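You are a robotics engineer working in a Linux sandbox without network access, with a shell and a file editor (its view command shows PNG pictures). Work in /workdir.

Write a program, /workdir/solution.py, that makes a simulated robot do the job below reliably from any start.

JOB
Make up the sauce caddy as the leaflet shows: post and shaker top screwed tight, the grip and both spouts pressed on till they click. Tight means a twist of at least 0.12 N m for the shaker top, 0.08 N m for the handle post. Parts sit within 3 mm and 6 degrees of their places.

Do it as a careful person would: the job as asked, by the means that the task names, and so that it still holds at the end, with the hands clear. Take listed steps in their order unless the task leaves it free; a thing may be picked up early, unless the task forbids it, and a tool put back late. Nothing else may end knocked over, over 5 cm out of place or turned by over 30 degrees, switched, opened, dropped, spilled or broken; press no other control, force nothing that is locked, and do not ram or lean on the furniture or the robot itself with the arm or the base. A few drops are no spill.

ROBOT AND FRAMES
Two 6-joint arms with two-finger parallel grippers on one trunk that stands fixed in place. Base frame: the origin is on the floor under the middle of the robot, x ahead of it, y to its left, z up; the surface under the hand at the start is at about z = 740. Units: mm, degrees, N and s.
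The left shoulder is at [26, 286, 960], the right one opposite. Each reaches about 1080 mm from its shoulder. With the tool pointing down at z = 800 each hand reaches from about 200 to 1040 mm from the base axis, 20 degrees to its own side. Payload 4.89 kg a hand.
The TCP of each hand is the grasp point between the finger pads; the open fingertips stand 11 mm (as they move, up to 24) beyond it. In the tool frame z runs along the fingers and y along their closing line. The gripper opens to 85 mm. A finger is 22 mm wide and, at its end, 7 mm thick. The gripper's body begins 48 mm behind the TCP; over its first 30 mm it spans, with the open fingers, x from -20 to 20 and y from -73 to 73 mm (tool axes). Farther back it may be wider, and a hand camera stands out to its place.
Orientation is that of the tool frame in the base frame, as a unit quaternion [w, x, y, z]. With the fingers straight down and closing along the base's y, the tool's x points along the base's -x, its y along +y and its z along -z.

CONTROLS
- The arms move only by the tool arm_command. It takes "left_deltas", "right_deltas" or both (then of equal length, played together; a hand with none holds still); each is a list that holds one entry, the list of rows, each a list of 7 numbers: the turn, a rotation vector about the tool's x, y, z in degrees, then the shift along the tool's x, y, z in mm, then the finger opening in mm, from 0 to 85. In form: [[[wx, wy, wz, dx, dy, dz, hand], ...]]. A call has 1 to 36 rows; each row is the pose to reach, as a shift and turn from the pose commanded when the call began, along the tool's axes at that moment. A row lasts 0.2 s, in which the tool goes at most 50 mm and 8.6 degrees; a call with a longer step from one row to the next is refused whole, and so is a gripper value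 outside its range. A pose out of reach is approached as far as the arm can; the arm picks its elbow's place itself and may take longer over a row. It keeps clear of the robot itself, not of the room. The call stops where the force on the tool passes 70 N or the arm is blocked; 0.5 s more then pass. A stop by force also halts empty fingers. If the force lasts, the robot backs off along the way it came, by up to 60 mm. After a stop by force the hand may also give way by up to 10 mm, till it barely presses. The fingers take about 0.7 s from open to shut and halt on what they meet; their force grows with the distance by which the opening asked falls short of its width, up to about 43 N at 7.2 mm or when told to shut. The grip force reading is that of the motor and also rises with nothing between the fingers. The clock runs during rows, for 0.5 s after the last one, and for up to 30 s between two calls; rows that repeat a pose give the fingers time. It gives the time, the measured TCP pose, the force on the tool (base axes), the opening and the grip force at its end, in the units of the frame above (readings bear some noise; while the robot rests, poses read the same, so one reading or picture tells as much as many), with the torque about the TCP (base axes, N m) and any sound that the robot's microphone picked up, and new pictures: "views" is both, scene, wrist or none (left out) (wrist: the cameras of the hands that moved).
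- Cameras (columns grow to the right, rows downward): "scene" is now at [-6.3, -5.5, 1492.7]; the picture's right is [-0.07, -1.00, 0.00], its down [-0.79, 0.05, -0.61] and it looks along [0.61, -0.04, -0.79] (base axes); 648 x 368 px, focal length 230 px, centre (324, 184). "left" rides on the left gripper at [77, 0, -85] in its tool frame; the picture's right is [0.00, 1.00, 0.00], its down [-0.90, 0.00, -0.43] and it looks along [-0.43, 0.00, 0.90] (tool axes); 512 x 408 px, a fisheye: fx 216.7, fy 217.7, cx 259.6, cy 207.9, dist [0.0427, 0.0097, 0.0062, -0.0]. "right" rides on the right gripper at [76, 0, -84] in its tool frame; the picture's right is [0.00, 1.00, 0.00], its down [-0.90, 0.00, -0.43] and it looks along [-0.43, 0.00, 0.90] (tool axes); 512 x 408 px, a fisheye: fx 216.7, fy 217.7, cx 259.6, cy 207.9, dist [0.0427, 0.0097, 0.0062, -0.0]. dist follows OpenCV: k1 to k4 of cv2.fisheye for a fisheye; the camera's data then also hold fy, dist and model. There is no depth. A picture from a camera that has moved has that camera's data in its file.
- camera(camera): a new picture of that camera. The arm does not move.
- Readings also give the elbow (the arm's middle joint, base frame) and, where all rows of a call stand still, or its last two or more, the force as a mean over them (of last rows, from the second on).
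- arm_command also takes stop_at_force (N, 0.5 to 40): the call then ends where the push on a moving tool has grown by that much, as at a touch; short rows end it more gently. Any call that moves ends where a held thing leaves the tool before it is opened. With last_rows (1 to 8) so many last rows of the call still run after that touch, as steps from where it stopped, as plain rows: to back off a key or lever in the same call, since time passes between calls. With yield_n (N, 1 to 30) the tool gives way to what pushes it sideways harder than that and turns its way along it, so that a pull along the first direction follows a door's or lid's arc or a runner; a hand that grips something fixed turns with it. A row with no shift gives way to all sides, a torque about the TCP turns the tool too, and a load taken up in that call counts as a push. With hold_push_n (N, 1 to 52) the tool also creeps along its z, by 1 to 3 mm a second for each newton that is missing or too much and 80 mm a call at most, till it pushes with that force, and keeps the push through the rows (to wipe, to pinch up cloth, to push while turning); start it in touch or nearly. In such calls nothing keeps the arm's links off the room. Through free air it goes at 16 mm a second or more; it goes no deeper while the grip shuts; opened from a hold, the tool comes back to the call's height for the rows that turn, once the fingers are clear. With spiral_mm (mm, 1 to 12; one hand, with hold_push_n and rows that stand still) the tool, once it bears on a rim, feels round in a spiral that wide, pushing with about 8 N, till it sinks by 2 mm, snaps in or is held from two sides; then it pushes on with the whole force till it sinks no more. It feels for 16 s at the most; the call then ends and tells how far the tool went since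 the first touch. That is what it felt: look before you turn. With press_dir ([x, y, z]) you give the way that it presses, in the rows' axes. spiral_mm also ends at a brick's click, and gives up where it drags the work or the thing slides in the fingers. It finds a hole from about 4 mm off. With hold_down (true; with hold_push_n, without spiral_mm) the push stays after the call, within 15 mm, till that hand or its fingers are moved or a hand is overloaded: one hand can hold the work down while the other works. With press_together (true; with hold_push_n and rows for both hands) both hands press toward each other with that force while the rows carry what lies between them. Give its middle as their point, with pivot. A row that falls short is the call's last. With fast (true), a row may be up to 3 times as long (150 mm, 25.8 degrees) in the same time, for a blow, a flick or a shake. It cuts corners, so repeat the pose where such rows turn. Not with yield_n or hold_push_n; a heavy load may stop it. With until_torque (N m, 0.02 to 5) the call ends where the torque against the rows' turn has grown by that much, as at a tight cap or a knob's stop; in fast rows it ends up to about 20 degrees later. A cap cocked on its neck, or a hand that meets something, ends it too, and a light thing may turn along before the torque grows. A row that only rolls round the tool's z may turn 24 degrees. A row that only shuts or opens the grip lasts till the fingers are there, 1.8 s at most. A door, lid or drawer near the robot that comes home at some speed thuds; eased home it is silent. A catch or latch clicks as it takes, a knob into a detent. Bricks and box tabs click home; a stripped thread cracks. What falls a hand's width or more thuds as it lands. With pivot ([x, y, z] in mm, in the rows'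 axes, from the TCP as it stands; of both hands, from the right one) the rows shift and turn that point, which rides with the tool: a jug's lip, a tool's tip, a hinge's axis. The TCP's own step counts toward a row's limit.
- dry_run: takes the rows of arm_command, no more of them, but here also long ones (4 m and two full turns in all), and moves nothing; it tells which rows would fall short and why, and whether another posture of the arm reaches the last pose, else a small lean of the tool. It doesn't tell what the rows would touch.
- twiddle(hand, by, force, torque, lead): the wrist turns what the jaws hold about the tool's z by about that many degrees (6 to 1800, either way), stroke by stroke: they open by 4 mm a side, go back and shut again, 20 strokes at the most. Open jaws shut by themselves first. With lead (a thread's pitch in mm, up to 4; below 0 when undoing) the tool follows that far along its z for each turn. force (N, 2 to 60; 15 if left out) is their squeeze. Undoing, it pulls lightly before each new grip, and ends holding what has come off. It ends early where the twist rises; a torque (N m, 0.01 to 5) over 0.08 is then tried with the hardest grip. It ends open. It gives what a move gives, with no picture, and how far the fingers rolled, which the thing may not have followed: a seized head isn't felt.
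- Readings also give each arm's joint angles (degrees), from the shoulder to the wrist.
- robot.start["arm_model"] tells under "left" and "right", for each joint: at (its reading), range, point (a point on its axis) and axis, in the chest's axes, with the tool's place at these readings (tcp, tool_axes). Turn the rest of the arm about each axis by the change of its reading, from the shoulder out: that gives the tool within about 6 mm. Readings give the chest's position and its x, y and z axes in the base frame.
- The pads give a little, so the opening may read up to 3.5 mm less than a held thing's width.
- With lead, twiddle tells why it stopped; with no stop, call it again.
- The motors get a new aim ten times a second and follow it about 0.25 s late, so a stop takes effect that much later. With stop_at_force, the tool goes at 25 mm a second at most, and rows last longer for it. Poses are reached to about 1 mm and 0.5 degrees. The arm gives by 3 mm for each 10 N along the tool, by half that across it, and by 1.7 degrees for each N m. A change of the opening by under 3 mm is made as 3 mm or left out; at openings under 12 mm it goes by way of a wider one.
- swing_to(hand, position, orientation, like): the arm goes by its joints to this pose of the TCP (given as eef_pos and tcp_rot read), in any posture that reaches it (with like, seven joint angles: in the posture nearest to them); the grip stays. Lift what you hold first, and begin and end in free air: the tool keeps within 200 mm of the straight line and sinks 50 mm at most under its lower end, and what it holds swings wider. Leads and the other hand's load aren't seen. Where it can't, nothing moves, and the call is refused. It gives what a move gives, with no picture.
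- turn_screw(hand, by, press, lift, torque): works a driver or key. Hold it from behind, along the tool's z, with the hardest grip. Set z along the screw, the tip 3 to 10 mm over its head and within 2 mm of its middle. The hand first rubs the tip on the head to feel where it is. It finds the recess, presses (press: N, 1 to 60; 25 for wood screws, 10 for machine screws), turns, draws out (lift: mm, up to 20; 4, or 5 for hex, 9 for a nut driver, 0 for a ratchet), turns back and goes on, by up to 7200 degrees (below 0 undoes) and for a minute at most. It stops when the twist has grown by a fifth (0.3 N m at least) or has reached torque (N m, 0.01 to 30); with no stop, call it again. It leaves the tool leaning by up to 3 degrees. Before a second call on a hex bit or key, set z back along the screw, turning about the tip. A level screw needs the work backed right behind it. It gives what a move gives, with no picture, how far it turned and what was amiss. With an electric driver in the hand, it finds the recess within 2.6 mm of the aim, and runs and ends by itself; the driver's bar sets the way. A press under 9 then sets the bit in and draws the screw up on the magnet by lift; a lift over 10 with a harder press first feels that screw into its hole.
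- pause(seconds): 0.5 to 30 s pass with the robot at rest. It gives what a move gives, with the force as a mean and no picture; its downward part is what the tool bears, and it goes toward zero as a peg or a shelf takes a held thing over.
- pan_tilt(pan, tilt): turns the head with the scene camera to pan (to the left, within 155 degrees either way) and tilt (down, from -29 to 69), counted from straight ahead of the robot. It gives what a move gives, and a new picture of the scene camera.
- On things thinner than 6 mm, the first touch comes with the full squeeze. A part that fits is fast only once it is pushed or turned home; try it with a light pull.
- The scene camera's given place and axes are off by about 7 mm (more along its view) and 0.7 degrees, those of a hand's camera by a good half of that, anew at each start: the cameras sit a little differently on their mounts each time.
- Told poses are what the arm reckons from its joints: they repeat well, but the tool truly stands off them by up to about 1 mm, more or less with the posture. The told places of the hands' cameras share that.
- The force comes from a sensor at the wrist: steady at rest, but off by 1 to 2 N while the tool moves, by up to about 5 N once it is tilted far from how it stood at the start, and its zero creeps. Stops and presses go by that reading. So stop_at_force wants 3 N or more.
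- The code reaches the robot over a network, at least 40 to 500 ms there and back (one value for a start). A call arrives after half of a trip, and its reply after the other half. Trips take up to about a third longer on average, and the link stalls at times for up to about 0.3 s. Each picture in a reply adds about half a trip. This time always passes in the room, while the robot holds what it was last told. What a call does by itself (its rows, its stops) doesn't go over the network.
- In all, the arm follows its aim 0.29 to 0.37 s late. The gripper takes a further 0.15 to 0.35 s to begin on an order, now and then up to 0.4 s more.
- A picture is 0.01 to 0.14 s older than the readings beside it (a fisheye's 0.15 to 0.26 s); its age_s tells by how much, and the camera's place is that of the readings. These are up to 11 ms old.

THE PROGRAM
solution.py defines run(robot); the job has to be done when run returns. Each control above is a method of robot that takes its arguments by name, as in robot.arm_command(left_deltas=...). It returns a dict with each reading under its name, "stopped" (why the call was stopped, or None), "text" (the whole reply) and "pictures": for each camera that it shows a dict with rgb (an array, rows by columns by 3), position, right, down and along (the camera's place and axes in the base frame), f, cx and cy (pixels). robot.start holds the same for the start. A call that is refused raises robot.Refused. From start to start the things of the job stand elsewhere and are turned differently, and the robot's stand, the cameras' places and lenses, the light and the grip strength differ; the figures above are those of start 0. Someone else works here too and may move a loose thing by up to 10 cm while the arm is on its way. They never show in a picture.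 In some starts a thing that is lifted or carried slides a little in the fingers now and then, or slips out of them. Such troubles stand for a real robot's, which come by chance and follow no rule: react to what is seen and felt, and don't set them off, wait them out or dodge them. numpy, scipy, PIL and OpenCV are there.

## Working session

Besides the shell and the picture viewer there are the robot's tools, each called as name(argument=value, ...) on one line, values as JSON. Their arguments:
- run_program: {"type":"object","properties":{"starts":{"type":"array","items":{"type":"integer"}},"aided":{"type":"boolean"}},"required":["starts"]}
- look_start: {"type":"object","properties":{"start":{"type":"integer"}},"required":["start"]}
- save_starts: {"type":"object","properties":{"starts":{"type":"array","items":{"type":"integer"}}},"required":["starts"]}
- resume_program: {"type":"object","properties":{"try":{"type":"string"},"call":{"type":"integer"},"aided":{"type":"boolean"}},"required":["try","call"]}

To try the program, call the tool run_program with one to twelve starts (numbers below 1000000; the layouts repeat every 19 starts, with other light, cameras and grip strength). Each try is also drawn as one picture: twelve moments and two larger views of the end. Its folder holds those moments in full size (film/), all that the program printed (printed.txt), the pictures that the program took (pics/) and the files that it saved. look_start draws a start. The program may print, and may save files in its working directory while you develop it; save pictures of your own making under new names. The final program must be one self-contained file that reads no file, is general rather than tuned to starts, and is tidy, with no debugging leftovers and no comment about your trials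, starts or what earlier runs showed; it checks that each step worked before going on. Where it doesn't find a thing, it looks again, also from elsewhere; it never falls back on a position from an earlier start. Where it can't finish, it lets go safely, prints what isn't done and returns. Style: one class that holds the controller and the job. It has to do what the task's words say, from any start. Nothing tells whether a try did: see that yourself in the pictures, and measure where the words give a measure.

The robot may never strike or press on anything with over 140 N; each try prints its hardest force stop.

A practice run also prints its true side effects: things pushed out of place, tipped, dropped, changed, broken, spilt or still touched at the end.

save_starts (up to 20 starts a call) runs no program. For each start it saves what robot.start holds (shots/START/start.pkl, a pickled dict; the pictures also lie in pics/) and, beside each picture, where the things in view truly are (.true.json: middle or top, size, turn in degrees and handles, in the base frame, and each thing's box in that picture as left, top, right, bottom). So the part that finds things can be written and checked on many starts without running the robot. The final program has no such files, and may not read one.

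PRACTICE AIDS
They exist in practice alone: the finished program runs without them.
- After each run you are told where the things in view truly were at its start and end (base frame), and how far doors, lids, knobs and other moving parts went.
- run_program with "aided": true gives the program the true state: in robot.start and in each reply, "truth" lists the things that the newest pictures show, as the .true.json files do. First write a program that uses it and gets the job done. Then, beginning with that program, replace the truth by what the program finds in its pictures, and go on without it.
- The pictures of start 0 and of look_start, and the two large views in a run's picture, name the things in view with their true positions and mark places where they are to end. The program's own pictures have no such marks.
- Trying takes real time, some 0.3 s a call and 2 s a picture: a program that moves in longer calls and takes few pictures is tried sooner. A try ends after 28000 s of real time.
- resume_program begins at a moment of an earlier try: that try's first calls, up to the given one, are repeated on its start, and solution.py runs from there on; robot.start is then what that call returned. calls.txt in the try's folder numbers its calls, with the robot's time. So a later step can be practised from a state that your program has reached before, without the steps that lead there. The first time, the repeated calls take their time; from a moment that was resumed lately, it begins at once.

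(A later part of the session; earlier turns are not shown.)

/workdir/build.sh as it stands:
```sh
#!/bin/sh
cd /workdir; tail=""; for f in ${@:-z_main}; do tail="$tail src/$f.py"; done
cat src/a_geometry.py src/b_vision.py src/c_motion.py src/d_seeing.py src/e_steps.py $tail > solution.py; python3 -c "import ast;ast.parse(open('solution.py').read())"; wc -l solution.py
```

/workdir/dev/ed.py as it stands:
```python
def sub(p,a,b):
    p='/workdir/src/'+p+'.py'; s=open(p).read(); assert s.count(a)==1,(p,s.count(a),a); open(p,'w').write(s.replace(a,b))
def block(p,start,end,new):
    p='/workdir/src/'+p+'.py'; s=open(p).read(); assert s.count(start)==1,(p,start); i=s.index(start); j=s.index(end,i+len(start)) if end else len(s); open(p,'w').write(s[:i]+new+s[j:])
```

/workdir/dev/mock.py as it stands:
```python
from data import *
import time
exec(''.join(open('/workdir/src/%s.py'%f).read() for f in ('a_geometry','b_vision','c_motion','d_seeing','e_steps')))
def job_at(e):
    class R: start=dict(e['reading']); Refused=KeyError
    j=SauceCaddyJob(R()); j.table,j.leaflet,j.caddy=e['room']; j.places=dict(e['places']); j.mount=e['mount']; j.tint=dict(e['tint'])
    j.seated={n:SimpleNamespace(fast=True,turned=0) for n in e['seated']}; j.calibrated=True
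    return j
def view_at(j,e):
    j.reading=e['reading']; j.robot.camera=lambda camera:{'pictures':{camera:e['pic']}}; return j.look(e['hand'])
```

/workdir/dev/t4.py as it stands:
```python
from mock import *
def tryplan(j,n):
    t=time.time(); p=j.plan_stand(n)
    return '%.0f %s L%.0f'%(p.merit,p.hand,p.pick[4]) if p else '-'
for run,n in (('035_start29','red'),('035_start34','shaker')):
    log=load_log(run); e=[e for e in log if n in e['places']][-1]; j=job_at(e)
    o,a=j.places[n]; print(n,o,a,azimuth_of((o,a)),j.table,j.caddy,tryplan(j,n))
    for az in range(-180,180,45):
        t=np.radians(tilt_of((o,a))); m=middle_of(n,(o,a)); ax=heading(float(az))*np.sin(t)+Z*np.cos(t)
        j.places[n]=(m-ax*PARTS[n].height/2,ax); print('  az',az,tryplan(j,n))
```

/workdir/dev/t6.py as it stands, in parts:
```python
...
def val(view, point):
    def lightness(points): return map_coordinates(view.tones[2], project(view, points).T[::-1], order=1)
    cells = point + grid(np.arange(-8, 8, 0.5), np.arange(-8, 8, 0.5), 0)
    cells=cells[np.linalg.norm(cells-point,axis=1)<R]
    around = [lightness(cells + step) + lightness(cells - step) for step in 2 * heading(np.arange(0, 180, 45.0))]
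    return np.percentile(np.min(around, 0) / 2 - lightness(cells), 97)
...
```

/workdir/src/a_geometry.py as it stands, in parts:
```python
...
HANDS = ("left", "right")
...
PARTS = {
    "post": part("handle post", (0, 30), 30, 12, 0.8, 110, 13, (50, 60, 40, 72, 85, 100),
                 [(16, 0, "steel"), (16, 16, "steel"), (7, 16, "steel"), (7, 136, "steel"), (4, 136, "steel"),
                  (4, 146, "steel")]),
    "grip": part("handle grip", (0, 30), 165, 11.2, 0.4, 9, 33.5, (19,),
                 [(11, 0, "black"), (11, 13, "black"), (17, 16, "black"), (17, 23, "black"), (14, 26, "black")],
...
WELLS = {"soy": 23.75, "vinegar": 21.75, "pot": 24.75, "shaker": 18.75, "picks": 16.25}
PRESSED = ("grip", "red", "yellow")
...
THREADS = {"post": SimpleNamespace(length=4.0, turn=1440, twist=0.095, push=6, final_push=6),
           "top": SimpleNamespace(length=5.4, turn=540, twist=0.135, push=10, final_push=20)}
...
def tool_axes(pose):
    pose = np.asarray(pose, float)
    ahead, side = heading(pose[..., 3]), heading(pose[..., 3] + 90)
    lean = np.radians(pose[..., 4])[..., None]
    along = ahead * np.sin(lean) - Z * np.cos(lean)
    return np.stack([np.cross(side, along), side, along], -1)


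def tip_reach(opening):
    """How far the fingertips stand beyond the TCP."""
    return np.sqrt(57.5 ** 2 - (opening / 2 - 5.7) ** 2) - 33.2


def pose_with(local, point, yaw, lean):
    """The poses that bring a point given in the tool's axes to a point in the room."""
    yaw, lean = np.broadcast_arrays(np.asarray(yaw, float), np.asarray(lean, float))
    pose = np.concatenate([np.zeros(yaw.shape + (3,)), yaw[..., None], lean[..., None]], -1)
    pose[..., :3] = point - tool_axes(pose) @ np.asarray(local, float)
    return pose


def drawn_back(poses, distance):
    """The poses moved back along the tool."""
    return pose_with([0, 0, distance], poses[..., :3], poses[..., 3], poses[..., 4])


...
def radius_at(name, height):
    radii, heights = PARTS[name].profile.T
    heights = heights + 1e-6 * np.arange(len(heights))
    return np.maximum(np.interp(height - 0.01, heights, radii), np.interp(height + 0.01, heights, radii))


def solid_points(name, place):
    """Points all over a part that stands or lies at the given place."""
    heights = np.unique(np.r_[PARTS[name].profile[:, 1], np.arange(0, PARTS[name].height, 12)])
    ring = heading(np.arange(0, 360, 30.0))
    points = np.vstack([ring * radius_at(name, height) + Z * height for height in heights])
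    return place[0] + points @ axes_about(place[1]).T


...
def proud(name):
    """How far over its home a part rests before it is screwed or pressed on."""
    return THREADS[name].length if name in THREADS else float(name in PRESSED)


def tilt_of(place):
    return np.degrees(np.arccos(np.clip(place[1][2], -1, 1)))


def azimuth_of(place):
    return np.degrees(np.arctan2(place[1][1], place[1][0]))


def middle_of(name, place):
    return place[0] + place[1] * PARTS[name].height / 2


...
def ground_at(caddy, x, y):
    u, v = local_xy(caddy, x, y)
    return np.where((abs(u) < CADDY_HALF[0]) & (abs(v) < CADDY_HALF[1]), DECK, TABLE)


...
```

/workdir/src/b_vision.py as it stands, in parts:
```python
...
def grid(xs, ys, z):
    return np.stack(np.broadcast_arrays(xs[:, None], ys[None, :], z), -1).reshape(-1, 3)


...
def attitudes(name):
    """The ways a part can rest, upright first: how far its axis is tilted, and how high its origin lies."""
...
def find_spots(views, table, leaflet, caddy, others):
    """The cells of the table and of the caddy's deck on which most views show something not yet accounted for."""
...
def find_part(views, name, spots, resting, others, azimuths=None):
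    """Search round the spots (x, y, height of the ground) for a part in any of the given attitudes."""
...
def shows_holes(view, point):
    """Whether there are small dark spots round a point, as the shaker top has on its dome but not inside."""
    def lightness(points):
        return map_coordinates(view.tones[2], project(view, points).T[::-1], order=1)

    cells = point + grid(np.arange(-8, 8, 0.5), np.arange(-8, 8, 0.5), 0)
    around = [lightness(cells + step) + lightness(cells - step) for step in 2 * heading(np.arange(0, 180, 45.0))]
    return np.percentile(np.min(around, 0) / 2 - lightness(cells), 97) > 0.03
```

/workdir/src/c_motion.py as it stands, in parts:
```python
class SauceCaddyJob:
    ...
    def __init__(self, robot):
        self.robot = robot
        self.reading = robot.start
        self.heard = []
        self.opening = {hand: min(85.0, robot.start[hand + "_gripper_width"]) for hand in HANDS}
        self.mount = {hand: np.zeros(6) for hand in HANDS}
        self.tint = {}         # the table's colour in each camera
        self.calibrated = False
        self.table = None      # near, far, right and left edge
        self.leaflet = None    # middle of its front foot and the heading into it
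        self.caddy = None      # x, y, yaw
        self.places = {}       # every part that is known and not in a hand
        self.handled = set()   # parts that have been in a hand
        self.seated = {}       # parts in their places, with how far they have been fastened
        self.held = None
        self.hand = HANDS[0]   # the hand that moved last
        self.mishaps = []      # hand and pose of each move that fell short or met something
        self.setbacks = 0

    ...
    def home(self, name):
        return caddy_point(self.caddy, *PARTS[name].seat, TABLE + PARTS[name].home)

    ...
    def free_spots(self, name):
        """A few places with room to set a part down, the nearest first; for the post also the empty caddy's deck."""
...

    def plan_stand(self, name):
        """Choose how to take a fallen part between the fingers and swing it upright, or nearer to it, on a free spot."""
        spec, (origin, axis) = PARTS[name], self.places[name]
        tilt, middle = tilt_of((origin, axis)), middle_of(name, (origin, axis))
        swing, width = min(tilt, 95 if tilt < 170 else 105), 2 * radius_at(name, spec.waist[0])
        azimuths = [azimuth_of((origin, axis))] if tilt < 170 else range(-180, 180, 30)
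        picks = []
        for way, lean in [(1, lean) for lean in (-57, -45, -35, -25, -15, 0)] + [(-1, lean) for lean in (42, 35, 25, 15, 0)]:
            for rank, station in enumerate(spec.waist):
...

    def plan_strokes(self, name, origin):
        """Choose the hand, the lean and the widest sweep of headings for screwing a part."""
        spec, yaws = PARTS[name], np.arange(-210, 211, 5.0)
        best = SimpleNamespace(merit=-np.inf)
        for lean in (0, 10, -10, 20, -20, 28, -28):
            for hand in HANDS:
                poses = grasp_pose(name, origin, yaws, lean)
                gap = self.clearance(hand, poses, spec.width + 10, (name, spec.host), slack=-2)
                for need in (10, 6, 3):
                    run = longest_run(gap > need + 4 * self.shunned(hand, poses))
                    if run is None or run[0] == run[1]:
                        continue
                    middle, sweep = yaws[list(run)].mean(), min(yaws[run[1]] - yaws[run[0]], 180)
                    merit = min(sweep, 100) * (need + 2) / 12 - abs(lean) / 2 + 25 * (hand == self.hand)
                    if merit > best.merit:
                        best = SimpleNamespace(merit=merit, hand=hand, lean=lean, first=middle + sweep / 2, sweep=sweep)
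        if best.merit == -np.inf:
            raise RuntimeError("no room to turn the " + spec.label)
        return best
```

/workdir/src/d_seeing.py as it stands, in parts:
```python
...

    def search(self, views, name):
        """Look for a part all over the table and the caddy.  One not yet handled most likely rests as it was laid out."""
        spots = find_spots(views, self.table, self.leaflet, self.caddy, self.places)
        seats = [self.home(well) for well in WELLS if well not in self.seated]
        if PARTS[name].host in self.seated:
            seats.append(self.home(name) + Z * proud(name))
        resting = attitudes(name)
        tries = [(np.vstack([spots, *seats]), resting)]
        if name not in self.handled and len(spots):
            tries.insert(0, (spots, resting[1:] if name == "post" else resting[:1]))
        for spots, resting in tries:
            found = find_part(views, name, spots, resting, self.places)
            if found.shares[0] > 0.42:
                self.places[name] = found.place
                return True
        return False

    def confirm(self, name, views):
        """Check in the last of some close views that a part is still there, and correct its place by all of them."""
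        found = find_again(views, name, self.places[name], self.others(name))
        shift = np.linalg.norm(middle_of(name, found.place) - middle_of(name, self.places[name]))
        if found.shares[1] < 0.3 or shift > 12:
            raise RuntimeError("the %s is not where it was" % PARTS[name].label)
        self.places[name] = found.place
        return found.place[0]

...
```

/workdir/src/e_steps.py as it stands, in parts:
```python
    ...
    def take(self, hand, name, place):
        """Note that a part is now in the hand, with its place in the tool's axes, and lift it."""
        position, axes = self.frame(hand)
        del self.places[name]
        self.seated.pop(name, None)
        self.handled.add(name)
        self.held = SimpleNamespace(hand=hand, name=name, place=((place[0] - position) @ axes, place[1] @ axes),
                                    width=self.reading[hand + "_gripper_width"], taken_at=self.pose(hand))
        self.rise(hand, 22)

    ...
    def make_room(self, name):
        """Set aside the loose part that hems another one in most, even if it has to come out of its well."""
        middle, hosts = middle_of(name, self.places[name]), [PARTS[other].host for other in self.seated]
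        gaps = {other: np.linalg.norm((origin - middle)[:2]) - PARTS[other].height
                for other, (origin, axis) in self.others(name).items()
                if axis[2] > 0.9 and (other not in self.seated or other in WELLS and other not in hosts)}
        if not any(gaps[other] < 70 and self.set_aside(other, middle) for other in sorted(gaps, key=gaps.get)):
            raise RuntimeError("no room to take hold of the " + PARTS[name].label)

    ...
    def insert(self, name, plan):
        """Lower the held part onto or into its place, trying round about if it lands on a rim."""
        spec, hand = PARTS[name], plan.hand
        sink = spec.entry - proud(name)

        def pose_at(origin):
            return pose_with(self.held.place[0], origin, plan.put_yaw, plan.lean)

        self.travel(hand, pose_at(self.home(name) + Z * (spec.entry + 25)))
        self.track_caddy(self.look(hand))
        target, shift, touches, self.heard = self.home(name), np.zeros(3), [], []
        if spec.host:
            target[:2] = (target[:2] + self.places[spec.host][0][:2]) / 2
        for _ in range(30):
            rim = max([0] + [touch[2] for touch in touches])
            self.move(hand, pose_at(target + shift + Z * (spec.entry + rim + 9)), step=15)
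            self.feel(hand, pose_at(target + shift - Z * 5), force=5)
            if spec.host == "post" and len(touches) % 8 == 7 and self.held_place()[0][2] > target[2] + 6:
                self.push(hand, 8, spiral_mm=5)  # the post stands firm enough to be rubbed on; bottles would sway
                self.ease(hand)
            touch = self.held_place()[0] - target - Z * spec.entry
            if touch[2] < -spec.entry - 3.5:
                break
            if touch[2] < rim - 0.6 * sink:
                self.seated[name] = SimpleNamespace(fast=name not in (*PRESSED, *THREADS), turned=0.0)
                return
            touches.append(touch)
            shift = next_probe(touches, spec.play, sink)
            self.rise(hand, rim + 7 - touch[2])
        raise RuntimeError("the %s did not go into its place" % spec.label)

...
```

View /tmp/a.png

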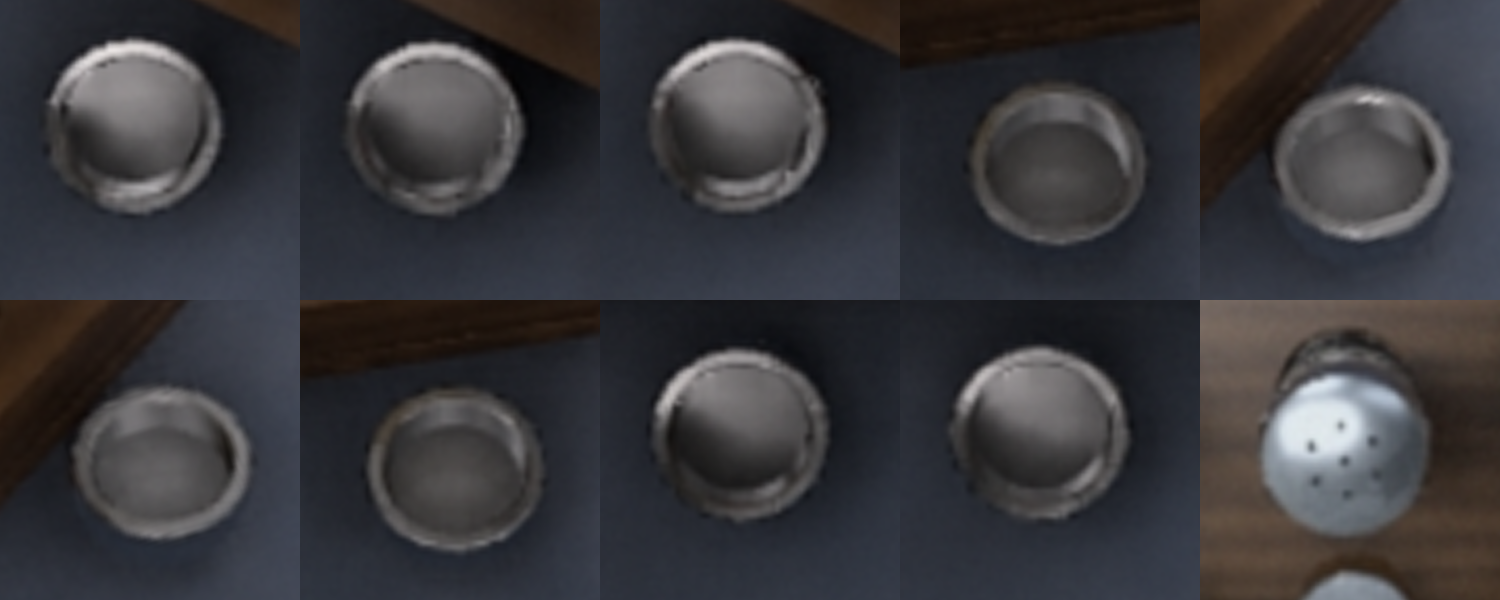

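```bash
cd /workdir/dev; python3 - <<'E'
from ed import *
sub('b_vision','''    cells = point + grid(np.arange(-8, 8, 0.5), np.arange(-8, 8, 0.5), 0)
''','''    cells = grid(np.arange(-8, 8, 0.5), np.arange(-8, 8, 0.5), 0)
    cells = point + cells[np.linalg.norm(cells, axis=1) < 8]
''')
sub('b_vision','97) > 0.03','97) > 0.04')
block('c_motion','    def plan_stand(self, name):','    def plan_strokes','''    def plan_swing(self, name, azimuths, stations, width, swing):
        """Choose how to take a fallen part at one of some stations along it, swing it up and set it on a free spot."""
        place, picks = self.places[name], []
        for way, lean in [(1, -57), (1, -45), (1, -35), (1, -25), (1, -15), (1, 0),
                          (-1, 42), (-1, 35), (-1, 25), (-1, 15), (-1, 0)]:
            yaws = np.add.outer(azimuths, [-360, 0, 360]).ravel() + 90 - 90 * way
            for rank, station in enumerate(stations):
                point, angle = place[0] + place[1] * station, np.radians(lean)
                room = point[2] - ground_at(self.caddy, *point[:2]) - 1.5 - 11 * abs(np.sin(angle))
                local = [0, 0, tip_reach(width) - min(room / np.cos(angle), 9)]
                picks += [(*pose, way, rank) for pose in pose_with(local, point, yaws[abs(yaws) < 230], lean)]
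        picks, solid, opening = np.array(picks), solid_points(name, place), min(width + 20, 85)
        spots = self.free_spots(name)[::1 if swing else -1]
        yaws, best = np.arange(-160, 161, 20.0), SimpleNamespace(merit=-np.inf)
        for hand in HANDS:
            at_pick = self.merit(hand, picks[:, :5], opening, (name,)) - 2 * picks[:, 6]
            for index in np.argsort(-at_pick)[:20]:
                pick, lean = picks[index, :5], picks[index, 4] + picks[index, 5] * swing
                load = np.vstack([(solid - pick[:3]) @ tool_axes(pick), [[x, 0, tip_reach(width)] for x in (-12, 12)]])
                local = (middle_of(name, place) - pick[:3]) @ tool_axes(pick)
                height = -((load - local) @ tool_axes([0, 0, 0, 0, lean])[2]).min()
                for rank, spot in enumerate(spots):
                    if at_pick[index] + 16 - rank / 2 < max(best.merit, -20):
                        break
                    puts = pose_with(local, spot + Z * height, yaws, lean)
                    at_put = [self.merit(hand, poses, opening, (name,)) for poses in (puts, drawn_back(puts, 45))]
                    merit = at_pick[index] + np.minimum(*at_put) - rank / 2
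                    if merit.max() > best.merit:
                        best = SimpleNamespace(merit=merit.max(), hand=hand, pick=pick, put=puts[merit.argmax()],
                                               width=width, spot=spot, upright=swing == tilt_of(place))
        return best if best.merit > -20 else None

    def plan_stand(self, name):
        """Plan to swing a fallen part upright or nearer to it; failing that, to shift it as it lies, even by its ends."""
        spec, tilt, azimuth = PARTS[name], tilt_of(self.places[name]), azimuth_of(self.places[name])
        azimuths, swing = ([azimuth], min(tilt, 95)) if tilt < 170 else (range(-180, 180, 30), 90)
        ways = [(azimuths, spec.waist, 2 * radius_at(name, spec.waist[0]), angle) for angle in (swing, 0)]
        if spec.height < 75 and abs(tilt - 90) < 10:
            ways.append(([azimuth + 90], [spec.height / 2], spec.height, 0))
        return next(filter(None, (self.plan_swing(name, *way) for way in ways)), None)

''')
sub('e_steps','gaps[other] < 70','gaps[other] < 25')
sub('e_steps','''                self.seated[name] = SimpleNamespace(fast=name not in (*PRESSED, *THREADS), turned=0.0)
''','''                self.note_seated(name)
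''')
block('d_seeing','    def search(self, views, name):','    def confirm','''    def note_seated(self, name):
        self.seated[name] = SimpleNamespace(fast=not proud(name), turned=0.0)

    def search(self, views, name):
        """Look for a part all over the table and the caddy.  One not yet handled likely rests as it was laid out."""
        spots, resting = find_spots(views, self.table, self.leaflet, self.caddy, self.places), attitudes(name)
        seat, host = self.home(name) + Z * proud(name), PARTS[name].host
        seats = [self.home(well) for well in WELLS if well not in self.seated]
        may_be_seated = name in self.handled and (not host or host in self.seated)
        tries = [(np.vstack([spots, *seats, *[seat] * may_be_seated]), resting)]
        if name not in self.handled and len(spots):
            tries.insert(0, (spots, resting[1:] if name == "post" else resting[:1]))
        for spots, resting in tries:
            found = find_part(views, name, spots, resting, self.places)
            if found.shares[0] > 0.42:
                self.places[name] = found.place
                if may_be_seated and np.linalg.norm(middle_of(name, found.place) - middle_of(name, (seat, Z))) < 4:
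                    self.places[name] = (self.home(name), Z)
                    self.note_seated(name)
                return True
        return False

''')
E
sed -i 's/^SEED=0.*/SEED=1; POOL=list(PARTS); NDROP=3/' ../src/x_drop.py; python3 t4.py; cd ..; ./build.sh x_dev x_drop
```

```text
red [ 343.48 -263.06  759.91] [-0.83 -0.1  -0.54] -173.0 [ 302.  794. -432.  284.] [436.42 -38.82  97.96] 28 left L0
  az -180 27 left L0
  az -135 29 left L0
  az -90 27 left L0
  az -45 30 right L-57
  az 0 32 right L-57
  az 45 30 right L35
  az 90 31 right L42
  az 135 21 left L0
shaker [716.14  19.32 758.  ] [1.   0.09 0.  ] 5.0 [ 502.  990. -432.  284.] [687.11 -67.51  -2.19] 31 left L-35
  az -180 -
  az -135 -
  az -90 -19 right L15
  az -45 -
  az 0 33 left L-35
  az 45 -8 left L-35
  az 90 33 left L-45
  az 135 -8 left L42
1534 solution.py
```

```bash
cd /workdir/dev; python3 - <<'E'
from ed import *
sub('e_steps','target, shift, touches, self.heard = self.home(name), np.zeros(3), [], []','target, shift, touches = self.home(name), np.zeros(3), []')
sub('e_steps','''        self.handled.add(name)
''','''        self.handled.add(name)
        self.heard = []
''')
sub('c_motion','''        self.heard = []
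''','''        self.heard = []        # sounds since a part was last taken
''')
E
cd ..; ./build.sh x_dev x_drop
```

```text
1535 solution.py
```

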